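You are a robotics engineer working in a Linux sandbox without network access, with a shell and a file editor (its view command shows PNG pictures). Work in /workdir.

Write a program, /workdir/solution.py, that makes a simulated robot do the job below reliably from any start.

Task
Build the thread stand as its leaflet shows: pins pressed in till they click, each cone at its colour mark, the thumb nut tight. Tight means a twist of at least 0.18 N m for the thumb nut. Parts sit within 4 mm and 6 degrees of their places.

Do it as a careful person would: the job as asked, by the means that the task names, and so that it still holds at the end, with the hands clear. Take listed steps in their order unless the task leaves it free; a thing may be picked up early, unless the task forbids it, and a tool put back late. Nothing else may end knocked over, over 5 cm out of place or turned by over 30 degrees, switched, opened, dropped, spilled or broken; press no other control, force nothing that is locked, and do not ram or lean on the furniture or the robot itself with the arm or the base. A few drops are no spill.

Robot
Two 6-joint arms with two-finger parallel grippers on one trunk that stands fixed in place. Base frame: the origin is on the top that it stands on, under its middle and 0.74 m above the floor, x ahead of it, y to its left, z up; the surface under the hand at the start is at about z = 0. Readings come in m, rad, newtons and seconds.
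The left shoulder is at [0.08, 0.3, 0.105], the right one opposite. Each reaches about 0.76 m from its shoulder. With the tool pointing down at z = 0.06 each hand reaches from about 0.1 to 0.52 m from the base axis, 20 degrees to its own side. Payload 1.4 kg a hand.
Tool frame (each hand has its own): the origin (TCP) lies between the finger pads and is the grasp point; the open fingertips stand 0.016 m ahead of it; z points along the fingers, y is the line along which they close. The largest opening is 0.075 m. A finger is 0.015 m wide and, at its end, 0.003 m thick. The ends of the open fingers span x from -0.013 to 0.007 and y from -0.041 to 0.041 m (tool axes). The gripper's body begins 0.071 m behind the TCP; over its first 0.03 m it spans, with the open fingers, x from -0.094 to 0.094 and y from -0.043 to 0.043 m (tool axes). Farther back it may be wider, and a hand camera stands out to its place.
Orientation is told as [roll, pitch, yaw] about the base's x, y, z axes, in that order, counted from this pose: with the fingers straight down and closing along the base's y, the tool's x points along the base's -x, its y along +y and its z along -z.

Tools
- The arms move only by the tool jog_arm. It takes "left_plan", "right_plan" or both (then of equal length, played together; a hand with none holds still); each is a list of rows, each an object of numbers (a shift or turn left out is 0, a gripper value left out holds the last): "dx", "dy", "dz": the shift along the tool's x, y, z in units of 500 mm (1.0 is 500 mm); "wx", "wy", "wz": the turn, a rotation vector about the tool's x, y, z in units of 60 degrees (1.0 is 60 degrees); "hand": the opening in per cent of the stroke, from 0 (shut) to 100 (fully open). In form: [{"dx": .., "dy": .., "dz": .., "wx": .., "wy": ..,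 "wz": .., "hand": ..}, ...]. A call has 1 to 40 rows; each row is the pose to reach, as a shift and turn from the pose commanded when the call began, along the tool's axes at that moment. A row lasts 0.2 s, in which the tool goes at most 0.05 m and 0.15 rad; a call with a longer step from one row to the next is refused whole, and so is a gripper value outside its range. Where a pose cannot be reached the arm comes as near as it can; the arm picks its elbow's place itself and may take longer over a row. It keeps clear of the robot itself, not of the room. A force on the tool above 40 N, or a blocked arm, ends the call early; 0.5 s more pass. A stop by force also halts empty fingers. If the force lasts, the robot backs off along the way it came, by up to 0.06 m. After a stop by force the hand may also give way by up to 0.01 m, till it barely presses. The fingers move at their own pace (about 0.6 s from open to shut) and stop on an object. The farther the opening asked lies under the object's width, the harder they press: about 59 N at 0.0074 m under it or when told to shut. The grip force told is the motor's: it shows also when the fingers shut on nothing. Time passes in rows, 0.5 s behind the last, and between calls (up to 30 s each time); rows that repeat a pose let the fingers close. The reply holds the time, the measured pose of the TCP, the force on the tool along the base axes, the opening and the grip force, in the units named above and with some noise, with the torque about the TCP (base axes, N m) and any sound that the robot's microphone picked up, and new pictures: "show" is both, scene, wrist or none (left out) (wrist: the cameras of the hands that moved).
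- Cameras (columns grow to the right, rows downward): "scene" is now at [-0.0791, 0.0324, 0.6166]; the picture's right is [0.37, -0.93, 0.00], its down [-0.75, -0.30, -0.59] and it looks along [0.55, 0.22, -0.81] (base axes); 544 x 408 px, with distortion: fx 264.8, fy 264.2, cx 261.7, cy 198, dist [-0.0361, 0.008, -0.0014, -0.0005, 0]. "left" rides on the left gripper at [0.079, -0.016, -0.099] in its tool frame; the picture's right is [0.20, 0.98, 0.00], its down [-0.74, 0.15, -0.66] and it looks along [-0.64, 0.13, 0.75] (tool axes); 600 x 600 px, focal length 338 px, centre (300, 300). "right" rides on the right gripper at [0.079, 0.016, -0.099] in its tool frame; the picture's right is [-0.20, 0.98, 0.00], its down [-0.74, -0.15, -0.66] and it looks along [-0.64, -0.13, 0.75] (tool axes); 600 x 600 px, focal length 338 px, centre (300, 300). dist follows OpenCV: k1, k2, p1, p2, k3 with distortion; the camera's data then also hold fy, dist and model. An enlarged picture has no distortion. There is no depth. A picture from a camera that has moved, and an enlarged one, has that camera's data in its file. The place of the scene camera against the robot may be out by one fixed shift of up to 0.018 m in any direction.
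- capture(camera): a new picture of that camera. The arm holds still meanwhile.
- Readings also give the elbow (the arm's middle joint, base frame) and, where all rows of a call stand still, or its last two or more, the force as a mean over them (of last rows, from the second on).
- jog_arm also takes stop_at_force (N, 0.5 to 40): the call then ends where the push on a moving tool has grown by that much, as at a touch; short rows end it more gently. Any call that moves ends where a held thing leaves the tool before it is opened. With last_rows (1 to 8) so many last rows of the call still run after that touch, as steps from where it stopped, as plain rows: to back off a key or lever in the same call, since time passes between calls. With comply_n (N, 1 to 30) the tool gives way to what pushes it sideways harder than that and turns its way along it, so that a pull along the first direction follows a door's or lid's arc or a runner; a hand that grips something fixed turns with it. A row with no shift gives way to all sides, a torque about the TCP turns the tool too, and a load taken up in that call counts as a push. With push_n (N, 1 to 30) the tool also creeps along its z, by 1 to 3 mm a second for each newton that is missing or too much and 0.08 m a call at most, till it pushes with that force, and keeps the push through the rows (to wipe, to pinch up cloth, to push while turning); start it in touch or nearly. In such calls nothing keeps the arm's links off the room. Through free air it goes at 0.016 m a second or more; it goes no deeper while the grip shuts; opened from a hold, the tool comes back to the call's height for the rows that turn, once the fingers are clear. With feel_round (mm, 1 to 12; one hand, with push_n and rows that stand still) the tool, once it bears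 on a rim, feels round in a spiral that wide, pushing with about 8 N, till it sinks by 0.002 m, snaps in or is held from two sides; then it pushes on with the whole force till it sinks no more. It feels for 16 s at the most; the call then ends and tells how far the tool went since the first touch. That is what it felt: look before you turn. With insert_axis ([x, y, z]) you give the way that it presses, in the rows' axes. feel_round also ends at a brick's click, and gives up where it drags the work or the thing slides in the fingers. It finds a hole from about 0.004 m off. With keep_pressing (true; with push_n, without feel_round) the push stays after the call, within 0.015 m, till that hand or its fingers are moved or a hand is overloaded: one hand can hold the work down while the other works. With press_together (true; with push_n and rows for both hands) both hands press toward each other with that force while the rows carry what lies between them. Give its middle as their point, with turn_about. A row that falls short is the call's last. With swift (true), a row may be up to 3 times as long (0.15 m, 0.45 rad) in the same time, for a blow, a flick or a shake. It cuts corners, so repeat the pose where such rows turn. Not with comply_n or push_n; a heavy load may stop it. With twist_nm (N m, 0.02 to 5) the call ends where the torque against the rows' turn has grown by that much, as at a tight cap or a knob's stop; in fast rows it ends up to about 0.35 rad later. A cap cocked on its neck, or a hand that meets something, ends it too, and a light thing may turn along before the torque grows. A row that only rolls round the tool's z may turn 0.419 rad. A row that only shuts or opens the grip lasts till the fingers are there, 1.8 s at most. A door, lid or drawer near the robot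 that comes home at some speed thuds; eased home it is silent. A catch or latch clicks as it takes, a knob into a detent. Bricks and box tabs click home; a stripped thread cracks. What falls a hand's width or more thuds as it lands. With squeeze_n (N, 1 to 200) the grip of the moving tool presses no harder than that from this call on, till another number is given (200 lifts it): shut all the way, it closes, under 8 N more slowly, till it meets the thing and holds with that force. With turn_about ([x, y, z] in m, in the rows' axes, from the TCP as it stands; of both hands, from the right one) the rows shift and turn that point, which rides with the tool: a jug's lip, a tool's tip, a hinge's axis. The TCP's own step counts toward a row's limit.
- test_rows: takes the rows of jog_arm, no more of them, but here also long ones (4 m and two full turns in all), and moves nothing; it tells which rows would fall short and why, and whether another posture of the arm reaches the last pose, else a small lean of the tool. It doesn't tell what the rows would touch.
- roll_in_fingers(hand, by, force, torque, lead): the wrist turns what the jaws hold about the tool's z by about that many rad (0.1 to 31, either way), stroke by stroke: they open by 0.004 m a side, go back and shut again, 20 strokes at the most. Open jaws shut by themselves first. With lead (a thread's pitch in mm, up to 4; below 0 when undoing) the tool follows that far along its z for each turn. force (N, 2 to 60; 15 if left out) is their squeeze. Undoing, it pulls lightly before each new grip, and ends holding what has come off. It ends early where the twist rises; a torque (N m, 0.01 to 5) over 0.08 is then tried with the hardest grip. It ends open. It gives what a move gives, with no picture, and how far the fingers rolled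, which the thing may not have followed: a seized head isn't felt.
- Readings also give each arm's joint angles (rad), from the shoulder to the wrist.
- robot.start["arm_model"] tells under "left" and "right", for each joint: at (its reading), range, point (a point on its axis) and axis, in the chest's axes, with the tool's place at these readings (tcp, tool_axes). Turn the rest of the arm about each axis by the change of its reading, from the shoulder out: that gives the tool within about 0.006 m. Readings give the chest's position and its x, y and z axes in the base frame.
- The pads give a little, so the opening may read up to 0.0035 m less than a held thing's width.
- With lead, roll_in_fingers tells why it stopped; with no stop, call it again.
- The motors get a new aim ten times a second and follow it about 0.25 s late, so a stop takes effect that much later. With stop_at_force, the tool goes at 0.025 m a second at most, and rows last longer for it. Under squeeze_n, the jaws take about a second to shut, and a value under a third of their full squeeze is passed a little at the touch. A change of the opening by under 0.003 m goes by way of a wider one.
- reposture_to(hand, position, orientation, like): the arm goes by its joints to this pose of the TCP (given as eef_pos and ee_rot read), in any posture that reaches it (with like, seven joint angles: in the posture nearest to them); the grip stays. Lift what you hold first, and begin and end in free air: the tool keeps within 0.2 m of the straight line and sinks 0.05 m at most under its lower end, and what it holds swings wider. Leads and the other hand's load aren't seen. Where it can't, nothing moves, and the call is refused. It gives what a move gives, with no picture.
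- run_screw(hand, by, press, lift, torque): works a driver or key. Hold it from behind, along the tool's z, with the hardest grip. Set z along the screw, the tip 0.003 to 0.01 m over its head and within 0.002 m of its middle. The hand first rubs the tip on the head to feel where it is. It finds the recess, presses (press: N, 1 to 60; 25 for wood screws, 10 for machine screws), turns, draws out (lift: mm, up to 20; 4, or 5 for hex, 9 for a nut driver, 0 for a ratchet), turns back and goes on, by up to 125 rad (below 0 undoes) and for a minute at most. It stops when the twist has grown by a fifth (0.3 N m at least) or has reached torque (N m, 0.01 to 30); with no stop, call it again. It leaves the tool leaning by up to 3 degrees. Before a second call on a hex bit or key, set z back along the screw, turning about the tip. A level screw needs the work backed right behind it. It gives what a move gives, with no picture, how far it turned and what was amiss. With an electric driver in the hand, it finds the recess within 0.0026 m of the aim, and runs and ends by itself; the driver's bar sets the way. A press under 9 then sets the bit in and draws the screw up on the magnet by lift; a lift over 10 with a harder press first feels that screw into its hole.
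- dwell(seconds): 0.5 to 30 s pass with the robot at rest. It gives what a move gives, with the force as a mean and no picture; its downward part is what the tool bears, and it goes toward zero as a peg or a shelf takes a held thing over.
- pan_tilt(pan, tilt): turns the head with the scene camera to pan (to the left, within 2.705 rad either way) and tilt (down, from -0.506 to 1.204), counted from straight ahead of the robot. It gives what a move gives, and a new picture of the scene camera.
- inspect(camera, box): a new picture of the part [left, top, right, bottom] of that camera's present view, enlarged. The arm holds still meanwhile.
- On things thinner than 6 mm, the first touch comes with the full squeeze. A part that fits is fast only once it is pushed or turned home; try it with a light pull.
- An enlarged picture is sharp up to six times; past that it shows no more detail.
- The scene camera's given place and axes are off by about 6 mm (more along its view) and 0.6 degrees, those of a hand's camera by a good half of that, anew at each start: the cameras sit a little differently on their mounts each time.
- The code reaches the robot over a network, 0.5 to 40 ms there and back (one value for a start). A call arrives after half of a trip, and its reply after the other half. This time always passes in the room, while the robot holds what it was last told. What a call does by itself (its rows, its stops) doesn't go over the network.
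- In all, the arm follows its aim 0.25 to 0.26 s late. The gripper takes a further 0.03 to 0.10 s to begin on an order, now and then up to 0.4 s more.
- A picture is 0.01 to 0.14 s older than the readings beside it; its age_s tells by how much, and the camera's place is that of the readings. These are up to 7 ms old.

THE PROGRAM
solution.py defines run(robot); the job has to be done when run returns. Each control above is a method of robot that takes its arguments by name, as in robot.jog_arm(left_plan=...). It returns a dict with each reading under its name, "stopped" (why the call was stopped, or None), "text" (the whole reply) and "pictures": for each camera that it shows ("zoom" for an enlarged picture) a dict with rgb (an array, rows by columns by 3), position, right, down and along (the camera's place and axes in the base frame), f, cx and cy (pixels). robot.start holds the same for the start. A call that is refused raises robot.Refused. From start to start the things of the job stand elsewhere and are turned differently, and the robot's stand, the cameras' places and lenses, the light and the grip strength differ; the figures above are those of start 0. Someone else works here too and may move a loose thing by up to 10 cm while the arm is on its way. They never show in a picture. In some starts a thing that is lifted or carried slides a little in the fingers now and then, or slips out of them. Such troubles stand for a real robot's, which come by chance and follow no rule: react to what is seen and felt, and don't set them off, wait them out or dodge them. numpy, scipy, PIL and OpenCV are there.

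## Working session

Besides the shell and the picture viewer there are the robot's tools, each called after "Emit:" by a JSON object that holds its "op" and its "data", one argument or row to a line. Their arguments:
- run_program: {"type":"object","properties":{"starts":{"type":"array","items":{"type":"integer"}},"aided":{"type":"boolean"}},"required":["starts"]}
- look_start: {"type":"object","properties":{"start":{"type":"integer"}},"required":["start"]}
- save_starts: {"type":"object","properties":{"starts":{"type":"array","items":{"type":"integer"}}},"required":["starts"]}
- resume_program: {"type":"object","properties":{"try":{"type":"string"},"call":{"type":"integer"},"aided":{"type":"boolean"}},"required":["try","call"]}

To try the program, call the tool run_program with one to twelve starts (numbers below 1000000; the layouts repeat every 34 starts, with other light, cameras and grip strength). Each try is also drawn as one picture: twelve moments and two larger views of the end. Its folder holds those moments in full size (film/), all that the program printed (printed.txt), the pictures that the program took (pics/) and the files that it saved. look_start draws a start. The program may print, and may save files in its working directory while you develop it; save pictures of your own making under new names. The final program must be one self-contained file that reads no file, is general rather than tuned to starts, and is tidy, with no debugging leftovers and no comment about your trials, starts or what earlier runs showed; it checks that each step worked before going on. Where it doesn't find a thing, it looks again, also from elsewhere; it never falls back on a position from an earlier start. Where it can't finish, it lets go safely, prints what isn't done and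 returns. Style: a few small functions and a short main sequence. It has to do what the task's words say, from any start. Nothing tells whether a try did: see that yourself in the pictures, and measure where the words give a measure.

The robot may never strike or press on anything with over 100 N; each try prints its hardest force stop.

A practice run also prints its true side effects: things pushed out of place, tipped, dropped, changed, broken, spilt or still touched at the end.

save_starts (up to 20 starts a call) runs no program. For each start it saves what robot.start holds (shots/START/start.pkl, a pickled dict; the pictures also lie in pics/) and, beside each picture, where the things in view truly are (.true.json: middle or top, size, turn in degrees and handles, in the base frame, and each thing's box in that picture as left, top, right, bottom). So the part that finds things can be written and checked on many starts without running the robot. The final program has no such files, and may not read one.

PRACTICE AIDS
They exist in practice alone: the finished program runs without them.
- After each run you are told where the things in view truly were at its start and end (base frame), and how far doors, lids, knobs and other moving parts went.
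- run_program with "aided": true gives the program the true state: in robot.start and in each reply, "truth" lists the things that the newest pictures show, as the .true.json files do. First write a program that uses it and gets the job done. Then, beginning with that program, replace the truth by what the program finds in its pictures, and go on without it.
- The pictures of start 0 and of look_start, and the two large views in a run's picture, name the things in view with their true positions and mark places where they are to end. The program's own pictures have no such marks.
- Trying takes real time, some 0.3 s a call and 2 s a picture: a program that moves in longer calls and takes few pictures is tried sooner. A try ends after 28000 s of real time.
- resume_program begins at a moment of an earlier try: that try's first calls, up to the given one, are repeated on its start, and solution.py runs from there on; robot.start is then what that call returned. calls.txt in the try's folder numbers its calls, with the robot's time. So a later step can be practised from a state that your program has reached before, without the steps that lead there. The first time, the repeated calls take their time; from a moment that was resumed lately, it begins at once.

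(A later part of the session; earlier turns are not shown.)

Emit:
{"op": "run_program", "data": {
  "starts": [92,94,96,97,98,99,100,101,102,103,104,105]
}}

```text
start 92: the program ran to its end; ended at 1399 s after 809 calls; force stops 0; side effects: none; picture: runs/032_start92/film.png
truly, at the start (base frame, m): thread stand base middle [0.347, 0.263, 0.018], turned -91.0 degrees; cone dish middle [0.136, 0.69, 0.007], turned -64.0 degrees; cone holder middle [0.26, -0.243, 0.02], turned 65.0 degrees; yellow thread cone middle [0.439, 0.598, 0.067], turned 82.0 degrees; cone dish middle [0.069, 0.51, 0.007], turned 68.0 degrees; cone holder middle [0.171, -0.044, 0.02], turned -30.0 degrees; green thread cone middle [0.284, 0.676, 0.067], turned -157.0 degrees; cone dish middle [0.21, 0.292, 0.007], turned -68.0 degrees; cone holder middle [0.234, -0.143, 0.036], turned -126.0 degrees; cone dish middle [0.347, 0.491, 0.019], turned 32.0 degrees; cone holder middle [0.33, -0.043, 0.036], turned 32.0 degrees; blue thread cone middle [0.485, 0.507, 0.067], turned -93.0 degrees; steel mast middle [0.48, -0.155, 0.117], turned -90.0 degrees; thread guide bar middle [0.37, 0.032, 0.028], turned 0.0 degrees; spool pin middle [0.405, -0.02, 0.052], turned 90.0 degrees; spool pin middle [0.405, -0.07, 0.052], turned 90.0 degrees
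truly, at the end (base frame, m): thread stand base middle [0.347, 0.263, 0.018], turned -91.0 degrees; cone dish middle [0.356, 0.394, 0.026], turned -125.0 degrees; yellow thread cone middle [0.356, 0.394, 0.078], turned 79.0 degrees; cone dish middle [0.353, 0.134, 0.026], turned -63.0 degrees; cone holder middle [0.356, 0.394, 0.043], turned 40.0 degrees; green thread cone middle [0.355, 0.316, 0.078], turned 152.0 degrees; cone dish middle [0.353, 0.211, 0.026], turned -85.0 degrees; cone holder middle [0.353, 0.212, 0.043], turned -83.0 degrees; red thread cone middle [0.353, 0.211, 0.078], turned 150.0 degrees; cone dish middle [0.355, 0.316, 0.026], turned 92.0 degrees; cone holder middle [0.355, 0.316, 0.043], turned 75.0 degrees; blue thread cone middle [0.354, 0.134, 0.078], turned -141.0 degrees; steel mast middle [0.355, 0.263, 0.12], turned -91.0 degrees; thread guide bar middle [0.355, 0.263, 0.216], turned -91.0 degrees; spool pin middle [0.353, 0.212, 0.055], turned 134.0 degrees; spool pin middle [0.353, 0.134, 0.055], turned 119.0 degrees
Trouble with the dish: the dish is not where it was.
The thread stand is built.

start 94: the program ran to its end; ended at 1690 s after 886 calls; force stops 0; side effects: none; picture: runs/032_start94/film.png
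truly, at the start (base frame, m): thread stand base middle [0.401, 0.156, 0.018], turned 104.0 degrees; cone dish middle [0.096, 0.569, 0.007], turned -9.0 degrees; cone holder middle [0.179, -0.012, 0.02], turned 180.0 degrees; yellow thread cone middle [0.456, 0.463, 0.067], turned 173.0 degrees; cone dish middle [0.248, 0.485, 0.019], turned -170.0 degrees; cone holder middle [0.485, -0.157, 0.036], turned -146.0 degrees; cone dish middle [0.148, 0.411, 0.007], turned 121.0 degrees; cone holder middle [0.18, -0.141, 0.015], turned 96.0 degrees; red thread cone middle [0.425, 0.687, 0.028], turned -179.0 degrees; cone dish middle [0.236, 0.287, 0.007], turned 157.0 degrees; cone holder middle [0.413, -0.319, 0.026], turned -162.0 degrees; blue thread cone middle [0.452, 0.376, 0.067], turned 178.0 degrees; steel mast middle [0.48, -0.255, 0.117], turned -90.0 degrees; thread guide bar middle [0.37, -0.068, 0.028], turned 0.0 degrees; spool pin middle [0.405, -0.12, 0.052], turned 90.0 degrees; spool pin middle [0.405, -0.17, 0.052], turned 90.0 degrees
truly, at the end (base frame, m): thread stand base middle [0.401, 0.156, 0.018], turned 104.0 degrees; cone dish middle [0.38, 0.204, 0.026], turned -144.0 degrees; yellow thread cone middle [0.423, 0.027, 0.078], turned 128.0 degrees; cone dish middle [0.405, 0.104, 0.026], turned 115.0 degrees; green thread cone middle [0.404, 0.104, 0.078], turned 82.0 degrees; cone dish middle [0.361, 0.28, 0.026], turned -113.0 degrees; red thread cone middle [0.38, 0.203, 0.078], turned 80.0 degrees; cone dish middle [0.424, 0.028, 0.026], turned 123.0 degrees; blue thread cone middle [0.359, 0.28, 0.078], turned 163.0 degrees; steel mast middle [0.393, 0.154, 0.12], turned -74.0 degrees; thread guide bar middle [0.393, 0.154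, 0.216], turned -77.0 degrees; thumb nut middle [0.393, 0.154, 0.227], turned 58.0 degrees; folded blue t-shirt middle [0.605, -0.166, 0.63], turned -91.0 degrees; folded yellow t-shirt middle [0.595, -0.17, 0.651], turned -89.0 degrees; dress form foot middle [0.67, 0.155, 0.637], turned -90.0 degrees; folded teal shorts middle [0.585, 0.478, 0.643], turned -89.0 degrees
Trouble with the holder: the holder is not where it was.
The thread stand is built.

start 96: the program ran to its end; ended at 1388 s after 762 calls; force stops 0; side effects: none; picture: runs/032_start96/film.png
truly, at the start (base frame, m): thread stand base middle [0.291, 0.065, 0.018], turned 166.0 degrees; cone dish middle [0.145, 0.516, 0.007], turned 68.0 degrees; cone holder middle [0.458, -0.358, 0.02], turned 153.0 degrees; yellow thread cone middle [0.479, 0.467, 0.067], turned -120.0 degrees; cone dish middle [0.442, 0.226, 0.007], turned 124.0 degrees; cone holder middle [0.309, -0.361, 0.02], turned -86.0 degrees; cone dish middle [0.204, 0.233, 0.007], turned 79.0 degrees; cone holder middle [0.175, -0.236, 0.02], turned -79.0 degrees; red thread cone middle [0.416, 0.644, 0.055], turned -101.0 degrees; cone dish middle [0.295, 0.316, 0.007], turned 33.0 degrees; cone holder middle [0.491, -0.143, 0.036], turned 94.0 degrees; blue thread cone middle [0.458, 0.392, 0.067], turned 90.0 degrees; steel mast middle [0.48, -0.255, 0.117], turned -90.0 degrees; thread guide bar middle [0.37, -0.068, 0.028], turned 0.0 degrees; spool pin middle [0.405, -0.12, 0.052], turned 90.0 degrees; spool pin middle [0.405, -0.17, 0.052], turned 90.0 degrees
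truly, at the end (base frame, m): thread stand base middle [0.291, 0.065, 0.018], turned 166.0 degrees; cone dish middle [0.34, 0.045, 0.026], turned -67.0 degrees; cone holder middle [0.34, 0.045, 0.043], turned -149.0 degrees; yellow thread cone middle [0.415, 0.028, 0.078], turned 149.0 degrees; cone dish middle [0.415, 0.027, 0.026], turned 98.0 degrees; cone holder middle [0.238, 0.069, 0.043], turned -7.0 degrees; green thread cone middle [0.34, 0.046, 0.078], turned -101.0 degrees; cone dish middle [0.163, 0.089, 0.026], turned 145.0 degrees; cone holder middle [0.162, 0.088, 0.043], turned 41.0 degrees; red thread cone middle [0.238, 0.068, 0.078], turned 159.0 degrees; cone dish middle [0.238, 0.07, 0.026], turned -22.0 degrees; blue thread cone middle [0.162, 0.088, 0.078], turned -11.0 degrees; steel mast middle [0.289, 0.057, 0.12], turned -13.0 degrees; thread guide bar middle [0.289, 0.057, 0.216], turned -17.0 degrees; spool pin middle [0.34, 0.045, 0.055], turned 106.0 degrees; spool pin middle [0.415, 0.027, 0.055], turned 137.0 degrees
Trouble with the dish: the dish is not where it was.
The thread stand is built.

start 97: the program ran to its end; ended at 1575 s after 906 calls; force stops 0; side effects: none; picture: runs/032_start97/film.png
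truly, at the start (base frame, m): thread stand base middle [0.321, 0.188, 0.018], turned -1.0 degrees; cone dish middle [0.125, 0.471, 0.007], turned -154.0 degrees; cone holder middle [0.279, -0.053, 0.036], turned -74.0 degrees; yellow thread cone middle [0.483, 0.603, 0.067], turned -168.0 degrees; cone dish middle [0.156, 0.614, 0.007], turned 61.0 degrees; cone holder middle [0.244, -0.142, 0.036], turned 38.0 degrees; green thread cone middle [0.334, 0.784, 0.022], turned 12.0 degrees; cone dish middle [0.355, 0.431, 0.013], turned -21.0 degrees; cone holder middle [0.37, -0.223, 0.02], turned 144.0 degrees; cone dish middle [0.366, 0.304, 0.007], turned -92.0 degrees; cone holder middle [0.324, -0.134, 0.036], turned -27.0 degrees; blue thread cone middle [0.47, 0.427, 0.055], turned -164.0 degrees; steel mast middle [0.48, -0.155, 0.117], turned -90.0 degrees; thread guide bar middle [0.37, 0.032, 0.028], turned 0.0 degrees; spool pin middle [0.405, -0.02, 0.052], turned 90.0 degrees; spool pin middle [0.405, -0.07, 0.052], turned 90.0 degrees
truly, at the end (base frame, m): thread stand base middle [0.321, 0.188, 0.018], turned -1.0 degrees; cone dish middle [0.191, 0.199, 0.026], turned 128.0 degrees; yellow thread cone middle [0.191, 0.2, 0.078], turned 164.0 degrees; cone dish middle [0.269, 0.198, 0.026], turned -29.0 degrees; green thread cone middle [0.269, 0.196, 0.078], turned -73.0 degrees; cone dish middle [0.373, 0.195, 0.026], turned -130.0 degrees; red thread cone middle [0.373, 0.196, 0.078], turned 77.0 degrees; cone dish middle [0.452, 0.193, 0.026], turned -108.0 degrees; blue thread cone middle [0.452, 0.194, 0.078], turned 147.0 degrees; steel mast middle [0.322, 0.196, 0.12], turned 0.0 degrees; thread guide bar middle [0.322, 0.196, 0.216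], turned -1.0 degrees; thumb nut middle [0.322, 0.196, 0.227], turned 93.0 degrees; folded yellow t-shirt middle [0.595, -0.07, 0.651], turned -89.0 degrees
Trouble with the nut: stopped in row 8 (left hand): the held thing left the tool.
The thread stand is built.

start 98: the program ran to its end; ended at 1510 s after 843 calls; force stops 0; side effects: none; picture: runs/032_start98/film.png
truly, at the start (base frame, m): thread stand base middle [0.25, 0.048, 0.018], turned 65.0 degrees; cone dish middle [0.134, 0.441, 0.007], turned 141.0 degrees; cone holder middle [0.244, -0.286, 0.036], turned -37.0 degrees; yellow thread cone middle [0.489, 0.355, 0.067], turned 27.0 degrees; cone dish middle [0.162, 0.559, 0.007], turned -169.0 degrees; cone holder middle [0.319, -0.425, 0.02], turned 68.0 degrees; cone dish middle [0.471, 0.167, 0.007], turned -13.0 degrees; cone holder middle [0.229, -0.359, 0.036], turned -113.0 degrees; red thread cone middle [0.458, 0.468, 0.067], turned 90.0 degrees; cone dish middle [0.368, 0.35, 0.019], turned -40.0 degrees; cone holder middle [0.279, -0.214, 0.036], turned 103.0 degrees; blue thread cone middle [0.468, 0.258, 0.067], turned 53.0 degrees; steel mast middle [0.48, -0.355, 0.117], turned -90.0 degrees; thread guide bar middle [0.37, -0.168, 0.028], turned 0.0 degrees; spool pin middle [0.405, -0.22, 0.052], turned 90.0 degrees; spool pin middle [0.405, -0.27, 0.052], turned 90.0 degrees
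truly, at the end (base frame, m): thread stand base middle [0.25, 0.048, 0.018], turned 65.0 degrees; cone dish middle [0.298, 0.169, 0.026], turned -163.0 degrees; cone holder middle [0.264, 0.098, 0.043], turned 24.0 degrees; yellow thread cone middle [0.187, -0.066, 0.078], turned -51.0 degrees; cone dish middle [0.221, 0.005, 0.026], turned 1.0 degrees; cone holder middle [0.22, 0.004, 0.043], turned 172.0 degrees; green thread cone middle [0.22, 0.003, 0.078], turned -97.0 degrees; cone dish middle [0.265, 0.098, 0.026], turned -168.0 degrees; cone holder middle [0.187, -0.067, 0.043], turned -42.0 degrees; red thread cone middle [0.264, 0.099, 0.078], turned 22.0 degrees; cone dish middle [0.188, -0.067, 0.026], turned -51.0 degrees; cone holder middle [0.298, 0.169, 0.043], turned -176.0 degrees; blue thread cone middle [0.297, 0.169, 0.078], turned 34.0 degrees; steel mast middle [0.243, 0.051, 0.12], turned 65.0 degrees; thread guide bar middle [0.243, 0.051, 0.216], turned 64.0 degrees; spool pin middle [0.264, 0.098, 0.055], turned 155.0 degrees
Trouble with the holder: the holder is not where it was.
The thread stand is built.

start 99: the program ran to its end; ended at 1541 s after 892 calls; force stops 0; side effects: none; picture: runs/032_start99/film.png
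truly, at the start (base frame, m): thread stand base middle [0.321, 0.233, 0.018], turned -168.0 degrees; cone dish middle [0.32, 0.381, 0.007], turned 140.0 degrees; cone holder middle [0.461, 0.087, 0.02], turned -64.0 degrees; yellow thread cone middle [0.471, 0.575, 0.067], turned -42.0 degrees; cone dish middle [0.116, 0.473, 0.007], turned -37.0 degrees; cone holder middle [0.17, 0.034, 0.02], turned -47.0 degrees; green thread cone middle [0.423, 0.747, 0.055], turned -80.0 degrees; cone dish middle [0.283, 0.689, 0.019], turned -18.0 degrees; cone holder middle [0.254, -0.253, 0.02], turned 38.0 degrees; cone dish middle [0.368, 0.492, 0.019], turned 90.0 degrees; cone holder middle [0.279, -0.055, 0.036], turned 72.0 degrees; blue thread cone middle [0.458, 0.492, 0.067], turned 90.0 degrees; steel mast middle [0.48, -0.155, 0.117], turned -90.0 degrees; thread guide bar middle [0.37, 0.032, 0.028], turned 0.0 degrees; spool pin middle [0.405, -0.02, 0.052], turned 90.0 degrees; spool pin middle [0.405, -0.07, 0.052], turned 90.0 degrees
truly, at the end (base frame, m): thread stand base middle [0.32, 0.233, 0.018], turned -168.0 degrees; cone dish middle [0.45, 0.252, 0.026], turned 108.0 degrees; cone holder middle [0.272, 0.216, 0.043], turned -31.0 degrees; yellow thread cone middle [0.45, 0.253, 0.078], turned -92.0 degrees; cone dish middle [0.195, 0.2, 0.026], turned -113.0 degrees; cone holder middle [0.449, 0.252, 0.043], turned -8.0 degrees; green thread cone middle [0.372, 0.236, 0.078], turned -138.0 degrees; cone dish middle [0.271, 0.215, 0.026], turned -80.0 degrees; cone holder middle [0.194, 0.2, 0.043], turned 169.0 degrees; red thread cone middle [0.272, 0.215, 0.078], turned 61.0 degrees; cone dish middle [0.373, 0.236, 0.026], turned -2.0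 degrees; cone holder middle [0.373, 0.236, 0.043], turned 87.0 degrees; blue thread cone middle [0.193, 0.199, 0.078], turned 72.0 degrees; steel mast middle [0.323, 0.225, 0.12], turned 12.0 degrees; thread guide bar middle [0.322, 0.225, 0.216], turned 10.0 degrees; spool pin middle [0.449, 0.252, 0.055], turned 102.0 degrees
Trouble with the dish: the dish is not where it was.
Trouble with the mast: out of the right arm's reach.
The thread stand is built.

start 100: the program ran to its end; ended at 1585 s after 848 calls; force stops 0; side effects: none; picture: runs/032_start100/film.png
truly, at the start (base frame, m): thread stand base middle [0.36, 0.155, 0.018], turned -90.0 degrees; cone dish middle [0.143, 0.424, 0.007], turned 85.0 degrees; cone holder middle [0.197, 0.138, 0.02], turned -80.0 degrees; yellow thread cone middle [0.475, 0.496, 0.067], turned -9.0 degrees; cone dish middle [0.076, 0.539, 0.007], turned 89.0 degrees; cone holder middle [0.332, -0.25, 0.036], turned -107.0 degrees; green thread cone middle [0.396, 0.541, 0.067], turned 1.0 degrees; cone dish middle [0.368, 0.655, 0.007], turned -156.0 degrees; cone holder middle [0.477, -0.202, 0.036], turned -167.0 degrees; red thread cone middle [0.552, 0.681, 0.022], turned 177.0 degrees; cone dish middle [0.166, 0.336, 0.007], turned 131.0 degrees; cone holder middle [0.296, -0.319, 0.02], turned 161.0 degrees; blue thread cone middle [0.48, 0.281, 0.022], turned 180.0 degrees; steel mast middle [0.48, -0.255, 0.117], turned -90.0 degrees; thread guide bar middle [0.37, -0.068, 0.028], turned 0.0 degrees; spool pin middle [0.405, -0.12, 0.052], turned 90.0 degrees
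truly, at the end (base frame, m): thread stand base middle [0.36, 0.155, 0.018], turned -90.0 degrees; cone dish middle [0.368, 0.208, 0.026], turned 172.0 degrees; yellow thread cone middle [0.368, 0.285, 0.078], turned -31.0 degrees; cone dish middle [0.368, 0.103, 0.026], turned -76.0 degrees; green thread cone middle [0.368, 0.208, 0.078], turned -20.0 degrees; cone dish middle [0.368, 0.025, 0.026], turned 144.0 degrees; red thread cone middle [0.367, 0.103, 0.078], turned -179.0 degrees; cone dish middle [0.367, 0.285, 0.026], turned 152.0 degrees; blue thread cone middle [0.368, 0.025, 0.078], turned -122.0 degrees; steel mast middle [0.368, 0.155, 0.12], turned -90.0 degrees; thread guide bar middle [0.368, 0.155, 0.216], turned 89.0 degrees; thumb nut middle [0.368, 0.155, 0.227], turned 161.0 degrees; folded blue t-shirt middle [0.605, -0.166, 0.63], turned -91.0 degrees; folded yellow t-shirt middle [0.595, -0.17, 0.651], turned -89.0 degrees; dress form foot middle [0.67, 0.155, 0.637], turned -90.0 degrees; folded teal shorts middle [0.585, 0.478, 0.643], turned -89.0 degrees
Trouble with the bar: out of the right arm's reach.
The thread stand is built.

start 101: the program ran to its end; ended at 1460 s after 802 calls; force stops 0; side effects: none; picture: runs/032_start101/film.png
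truly, at the start (base frame, m): thread stand base middle [0.351, -0.139, 0.018], turned -89.0 degrees; cone dish middle [0.226, 0.311, 0.014], turned 45.0 degrees; cone holder middle [0.178, -0.559, 0.02], turned 71.0 degrees; yellow thread cone middle [0.399, 0.18, 0.067], turned -75.0 degrees; cone dish middle [0.105, -0.156, 0.007], turned 88.0 degrees; cone holder middle [0.24, -0.65, 0.02], turned 108.0 degrees; green thread cone middle [0.358, 0.333, 0.055], turned -31.0 degrees; cone dish middle [0.311, 0.167, 0.019], turned 153.0 degrees; cone holder middle [0.319, -0.42, 0.036], turned 125.0 degrees; red thread cone middle [0.464, 0.342, 0.055], turned -132.0 degrees; cone dish middle [0.105, 0.1, 0.007], turned -14.0 degrees; cone holder middle [0.242, -0.285, 0.02], turned 8.0 degrees; blue thread cone middle [0.472, -0.019, 0.022], turned -168.0 degrees; steel mast middle [0.48, -0.555, 0.117], turned -90.0 degrees; thread guide bar middle [0.37, -0.368, 0.028], turned 0.0 degrees; spool pin middle [0.405, -0.42, 0.052], turned 90.0 degrees
truly, at the end (base frame, m): thread stand base middle [0.351, -0.139, 0.018], turned -89.0 degrees; cone dish middle [0.357, -0.009, 0.026], turned -100.0 degrees; cone holder middle [0.358, -0.086, 0.043], turned 157.0 degrees; yellow thread cone middle [0.358, -0.008, 0.078], turned -107.0 degrees; cone dish middle [0.359, -0.086, 0.026], turned 138.0 degrees; cone holder middle [0.357, -0.009, 0.043], turned -173.0 degrees; green thread cone middle [0.358, -0.086, 0.078], turned -108.0 degrees; cone dish middle [0.36, -0.191, 0.026], turned 79.0 degrees; cone holder middle [0.36, -0.191, 0.043], turned 149.0 degrees; red thread cone middle [0.36, -0.191, 0.078], turned 136.0 degrees; cone dish middle [0.362,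 -0.269, 0.026], turned -131.0 degrees; cone holder middle [0.361, -0.269, 0.043], turned 56.0 degrees; blue thread cone middle [0.362, -0.27, 0.078], turned -51.0 degrees; steel mast middle [0.359, -0.139, 0.12], turned -91.0 degrees; thread guide bar middle [0.359, -0.139, 0.216], turned 93.0 degrees; spool pin middle [0.357, -0.009, 0.055], turned 151.0 degrees
The thread stand is built.

start 102: the program ran to its end; ended at 1578 s after 841 calls; force stops 0; side effects: none; picture: runs/032_start102/film.png
truly, at the start (base frame, m): thread stand base middle [0.319, 0.2, 0.018], turned -9.0 degrees; cone dish middle [0.251, 0.696, 0.019], turned 56.0 degrees; cone holder middle [0.178, -0.144, 0.02], turned -128.0 degrees; cone dish middle [0.082, 0.531, 0.007], turned -60.0 degrees; cone holder middle [0.251, -0.241, 0.02], turned -165.0 degrees; green thread cone middle [0.378, 0.693, 0.067], turned -146.0 degrees; cone dish middle [0.192, 0.348, 0.007], turned 28.0 degrees; cone holder middle [0.503, -0.23, 0.02], turned 134.0 degrees; red thread cone middle [0.523, 0.738, 0.055], turned -171.0 degrees; cone dish middle [0.294, 0.578, 0.019], turned 50.0 degrees; cone holder middle [0.454, -0.081, 0.036], turned -148.0 degrees; blue thread cone middle [0.468, 0.375, 0.021], turned 173.0 degrees; steel mast middle [0.48, -0.155, 0.117], turned -90.0 degrees; thread guide bar middle [0.37, 0.032, 0.028], turned 0.0 degrees; spool pin middle [0.405, -0.02, 0.052], turned 90.0 degrees; spool pin middle [0.405, -0.07, 0.052], turned 90.0 degrees
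truly, at the end (base frame, m): thread stand base middle [0.319, 0.2, 0.018], turned -9.0 degrees; cone dish middle [0.371, 0.199, 0.026], turned -108.0 degrees; yellow thread cone middle [0.19, 0.228, 0.078], turned -30.0 degrees; cone dish middle [0.269, 0.217, 0.026], turned 171.0 degrees; green thread cone middle [0.268, 0.215, 0.078], turned 178.0 degrees; cone dish middle [0.192, 0.229, 0.026], turned 122.0 degrees; red thread cone middle [0.37, 0.2, 0.078], turned 76.0 degrees; cone dish middle [0.449, 0.187, 0.026], turned 1.0 degrees; blue thread cone middle [0.449, 0.186, 0.078], turned -96.0 degrees; steel mast middle [0.321, 0.208, 0.12], turned -10.0 degrees; thread guide bar middle [0.321, 0.208, 0.216], turned -6.0 degrees; thumb nut middle [0.321, 0.208, 0.227], turned -22.0 degrees; folded yellow t-shirt middle [0.595, -0.07, 0.651], turned -89.0 degrees; folded blue t-shirt middle [0.605, -0.066, 0.63], turned -91.0 degrees
Trouble with the green cone: stopped in row 1 (left hand): the held thing left the tool.
The thread stand is built.

start 103: the program ran to its end; ended at 1422 s after 788 calls; force stops 0; side effects: none; picture: runs/032_start103/film.png
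truly, at the start (base frame, m): thread stand base middle [0.315, 0.148, 0.018], turned -178.0 degrees; cone dish middle [0.16, 0.43, 0.007], turned 145.0 degrees; cone holder middle [0.192, -0.223, 0.02], turned -152.0 degrees; yellow thread cone middle [0.458, 0.38, 0.067], turned 90.0 degrees; cone dish middle [0.298, 0.392, 0.019], turned -22.0 degrees; cone holder middle [0.221, -0.098, 0.02], turned 145.0 degrees; green thread cone middle [0.291, 0.549, 0.055], turned 4.0 degrees; cone dish middle [0.381, 0.511, 0.016], turned 126.0 degrees; cone holder middle [0.469, -0.442, 0.02], turned 38.0 degrees; red thread cone middle [0.458, 0.468, 0.067], turned 90.0 degrees; cone dish middle [0.302, 0.293, 0.019], turned 111.0 degrees; blue thread cone middle [0.448, 0.307, 0.067], turned -95.0 degrees; steel mast middle [0.48, -0.355, 0.117], turned -90.0 degrees; thread guide bar middle [0.37, -0.168, 0.028], turned 0.0 degrees; spool pin middle [0.405, -0.22, 0.052], turned 90.0 degrees; spool pin middle [0.405, -0.27, 0.052], turned 90.0 degrees
truly, at the end (base frame, m): thread stand base middle [0.315, 0.148, 0.018], turned -178.0 degrees; cone dish middle [0.185, 0.135, 0.026], turned -107.0 degrees; yellow thread cone middle [0.445, 0.147, 0.078], turned 85.0 degrees; cone dish middle [0.445, 0.145, 0.026], turned -66.0 degrees; cone holder middle [0.445, 0.145, 0.043], turned -173.0 degrees; green thread cone middle [0.366, 0.143, 0.078], turned -76.0 degrees; cone dish middle [0.264, 0.138, 0.026], turned 31.0 degrees; cone holder middle [0.367, 0.142, 0.043], turned 99.0 degrees; red thread cone middle [0.263, 0.139, 0.078], turned 34.0 degrees; cone dish middle [0.367, 0.142, 0.026], turned 68.0 degrees; blue thread cone middle [0.185, 0.134, 0.078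], turned -123.0 degrees; steel mast middle [0.315, 0.143, 0.12], turned 2.0 degrees; thread guide bar middle [0.315, 0.145, 0.216], turned 2.0 degrees; spool pin middle [0.367, 0.142, 0.055], turned 152.0 degrees; spool pin middle [0.445, 0.145, 0.055], turned 137.0 degrees; spool pin middle [0.263, 0.138, 0.055], turned 167.0 degrees
The thread stand is built.

start 104: the program ran to its end; ended at 1446 s after 824 calls; force stops 0; side effects: none; picture: runs/032_start104/film.png
truly, at the start (base frame, m): thread stand base middle [0.36, 0.055, 0.018], turned -90.0 degrees; cone dish middle [0.136, 0.467, 0.007], turned -25.0 degrees; cone holder middle [0.242, 0.062, 0.02], turned -137.0 degrees; yellow thread cone middle [0.458, 0.38, 0.067], turned 90.0 degrees; cone dish middle [0.283, 0.286, 0.019], turned 32.0 degrees; cone holder middle [0.46, -0.3, 0.036], turned -162.0 degrees; green thread cone middle [0.428, 0.554, 0.055], turned 24.0 degrees; cone dish middle [0.379, 0.302, 0.019], turned 135.0 degrees; cone holder middle [0.316, -0.372, 0.036], turned 169.0 degrees; red thread cone middle [0.454, 0.457, 0.067], turned 75.0 degrees; cone dish middle [0.48, 0.116, 0.007], turned -168.0 degrees; cone holder middle [0.256, -0.115, 0.02], turned -32.0 degrees; blue thread cone middle [0.468, 0.259, 0.067], turned 55.0 degrees; steel mast middle [0.48, -0.355, 0.117], turned -90.0 degrees; thread guide bar middle [0.37, -0.168, 0.028], turned 0.0 degrees; spool pin middle [0.405, -0.22, 0.052], turned 90.0 degrees
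truly, at the end (base frame, m): thread stand base middle [0.36, 0.055, 0.018], turned -90.0 degrees; cone dish middle [0.368, 0.185, 0.026], turned 163.0 degrees; cone holder middle [0.368, 0.108, 0.043], turned -113.0 degrees; yellow thread cone middle [0.368, 0.186, 0.078], turned 52.0 degrees; cone dish middle [0.367, 0.107, 0.026], turned 61.0 degrees; cone holder middle [0.367, -0.075, 0.043], turned -154.0 degrees; green thread cone middle [0.368, 0.107, 0.078], turned -40.0 degrees; cone dish middle [0.368, 0.004, 0.026], turned 90.0 degrees; cone holder middle [0.367, 0.004, 0.043], turned -157.0 degrees; red thread cone middle [0.368, 0.004, 0.078], turned 16.0 degrees; cone dish middle [0.367, -0.075, 0.026], turned 143.0 degrees; cone holder middle [0.367, 0.185, 0.043], turned 29.0 degrees; blue thread cone middle [0.367, -0.076, 0.078], turned -3.0 degrees; steel mast middle [0.368, 0.055, 0.12], turned -89.0 degrees; thread guide bar middle [0.368, 0.055, 0.216], turned 91.0 degrees; spool pin middle [0.368, 0.108, 0.055], turned 150.0 degrees
Trouble with the holder: the holder is not where it was.
The thread stand is built.

start 105: the program ran to its end; ended at 1486 s after 847 calls; force stops 0; side effects: none; picture: runs/032_start105/film.png
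truly, at the start (base frame, m): thread stand base middle [0.434, 0.138, 0.018], turned -92.0 degrees; cone dish middle [0.229, 0.634, 0.007], turned 5.0 degrees; cone holder middle [0.475, -0.126, 0.036], turned 14.0 degrees; yellow thread cone middle [0.485, 0.484, 0.067], turned -46.0 degrees; cone dish middle [0.384, 0.37, 0.019], turned -102.0 degrees; cone holder middle [0.184, -0.19, 0.02], turned 63.0 degrees; green thread cone middle [0.374, 0.654, 0.055], turned 157.0 degrees; cone dish middle [0.211, 0.197, 0.007], turned 160.0 degrees; cone holder middle [0.301, -0.348, 0.02], turned -26.0 degrees; red thread cone middle [0.452, 0.659, 0.055], turned 165.0 degrees; cone dish middle [0.147, 0.396, 0.007], turned -34.0 degrees; cone holder middle [0.501, -0.196, 0.036], turned -80.0 degrees; blue thread cone middle [0.458, 0.392, 0.067], turned 90.0 degrees; steel mast middle [0.48, -0.255, 0.117], turned -90.0 degrees; thread guide bar middle [0.37, -0.068, 0.028], turned 0.0 degrees; spool pin middle [0.405, -0.12, 0.052], turned 90.0 degrees
truly, at the end (base frame, m): thread stand base middle [0.434, 0.138, 0.018], turned -92.0 degrees; cone dish middle [0.44, 0.086, 0.026], turned -116.0 degrees; yellow thread cone middle [0.448, 0.268, 0.078], turned -72.0 degrees; cone dish middle [0.444, 0.19, 0.026], turned -74.0 degrees; green thread cone middle [0.444, 0.191, 0.078], turned 96.0 degrees; cone dish middle [0.437, 0.009, 0.026], turned 128.0 degrees; red thread cone middle [0.44, 0.087, 0.078], turned 127.0 degrees; cone dish middle [0.447, 0.267, 0.026], turned -36.0 degrees; blue thread cone middle [0.437, 0.009, 0.078], turned 21.0 degrees; steel mast middle [0.442, 0.137, 0.12], turned -92.0 degrees; thread guide bar middle [0.442, 0.138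, 0.216], turned 86.0 degrees; thumb nut middle [0.442, 0.137, 0.227], turned -115.0 degrees; folded blue t-shirt middle [0.605, -0.166, 0.63], turned -91.0 degrees; folded yellow t-shirt middle [0.595, -0.17, 0.651], turned -89.0 degrees; dress form foot middle [0.67, 0.155, 0.637], turned -90.0 degrees; folded teal shorts middle [0.585, 0.478, 0.643], turned -89.0 degrees
The thread stand is built.
```

```bash
cd /workdir && ls runs/032_start103 && tail -45 runs/032_start103/calls.txt | cut -c1-170
```

```text
calls.txt
film
film.png
pics
printed.txt
solution.py
744 1329.7 s jog_arm
745 1330.7 s jog_arm
746 1333.8 s jog_arm
747 1335.2 s jog_arm
748 1338.7 s jog_arm
749 1339.7 s jog_arm
750 1342.8 s jog_arm
751 1344.1 s jog_arm
752 1347.7 s jog_arm
753 1348.6 s jog_arm
754 1351.8 s jog_arm
755 1353.1 s jog_arm
756 1357.1 s jog_arm
757 1358.4 s jog_arm
758 1361.6 s jog_arm
759 1363.1 s jog_arm
760 1367.5 s jog_arm
761 1368.4 s jog_arm
762 1371.5 s jog_arm
763 1372.9 s jog_arm
764 1376.4 s jog_arm
765 1377.4 s jog_arm
766 1380.5 s jog_arm
767 1381.9 s jog_arm
768 1386.0 s jog_arm
769 1387.4 s jog_arm
770 1390.5 s jog_arm
771 1391.8 s jog_arm
772 1395.8 s jog_arm
773 1396.7 s jog_arm
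774 1399.9 s jog_arm
775 1401.2 s jog_arm
776 1406.0 s jog_arm
777 1406.7 s reposture_to
778 1407.7 s jog_arm
779 1410.2 s jog_arm
780 1411.6 s jog_arm
781 1412.9 s jog_arm
782 1413.7 s reposture_to
783 1414.4 s reposture_to
784 1415.4 s jog_arm
785 1417.5 s jog_arm
786 1417.5 s inspect
787 1422.2 s jog_arm
788 1422.3 s inspect
```

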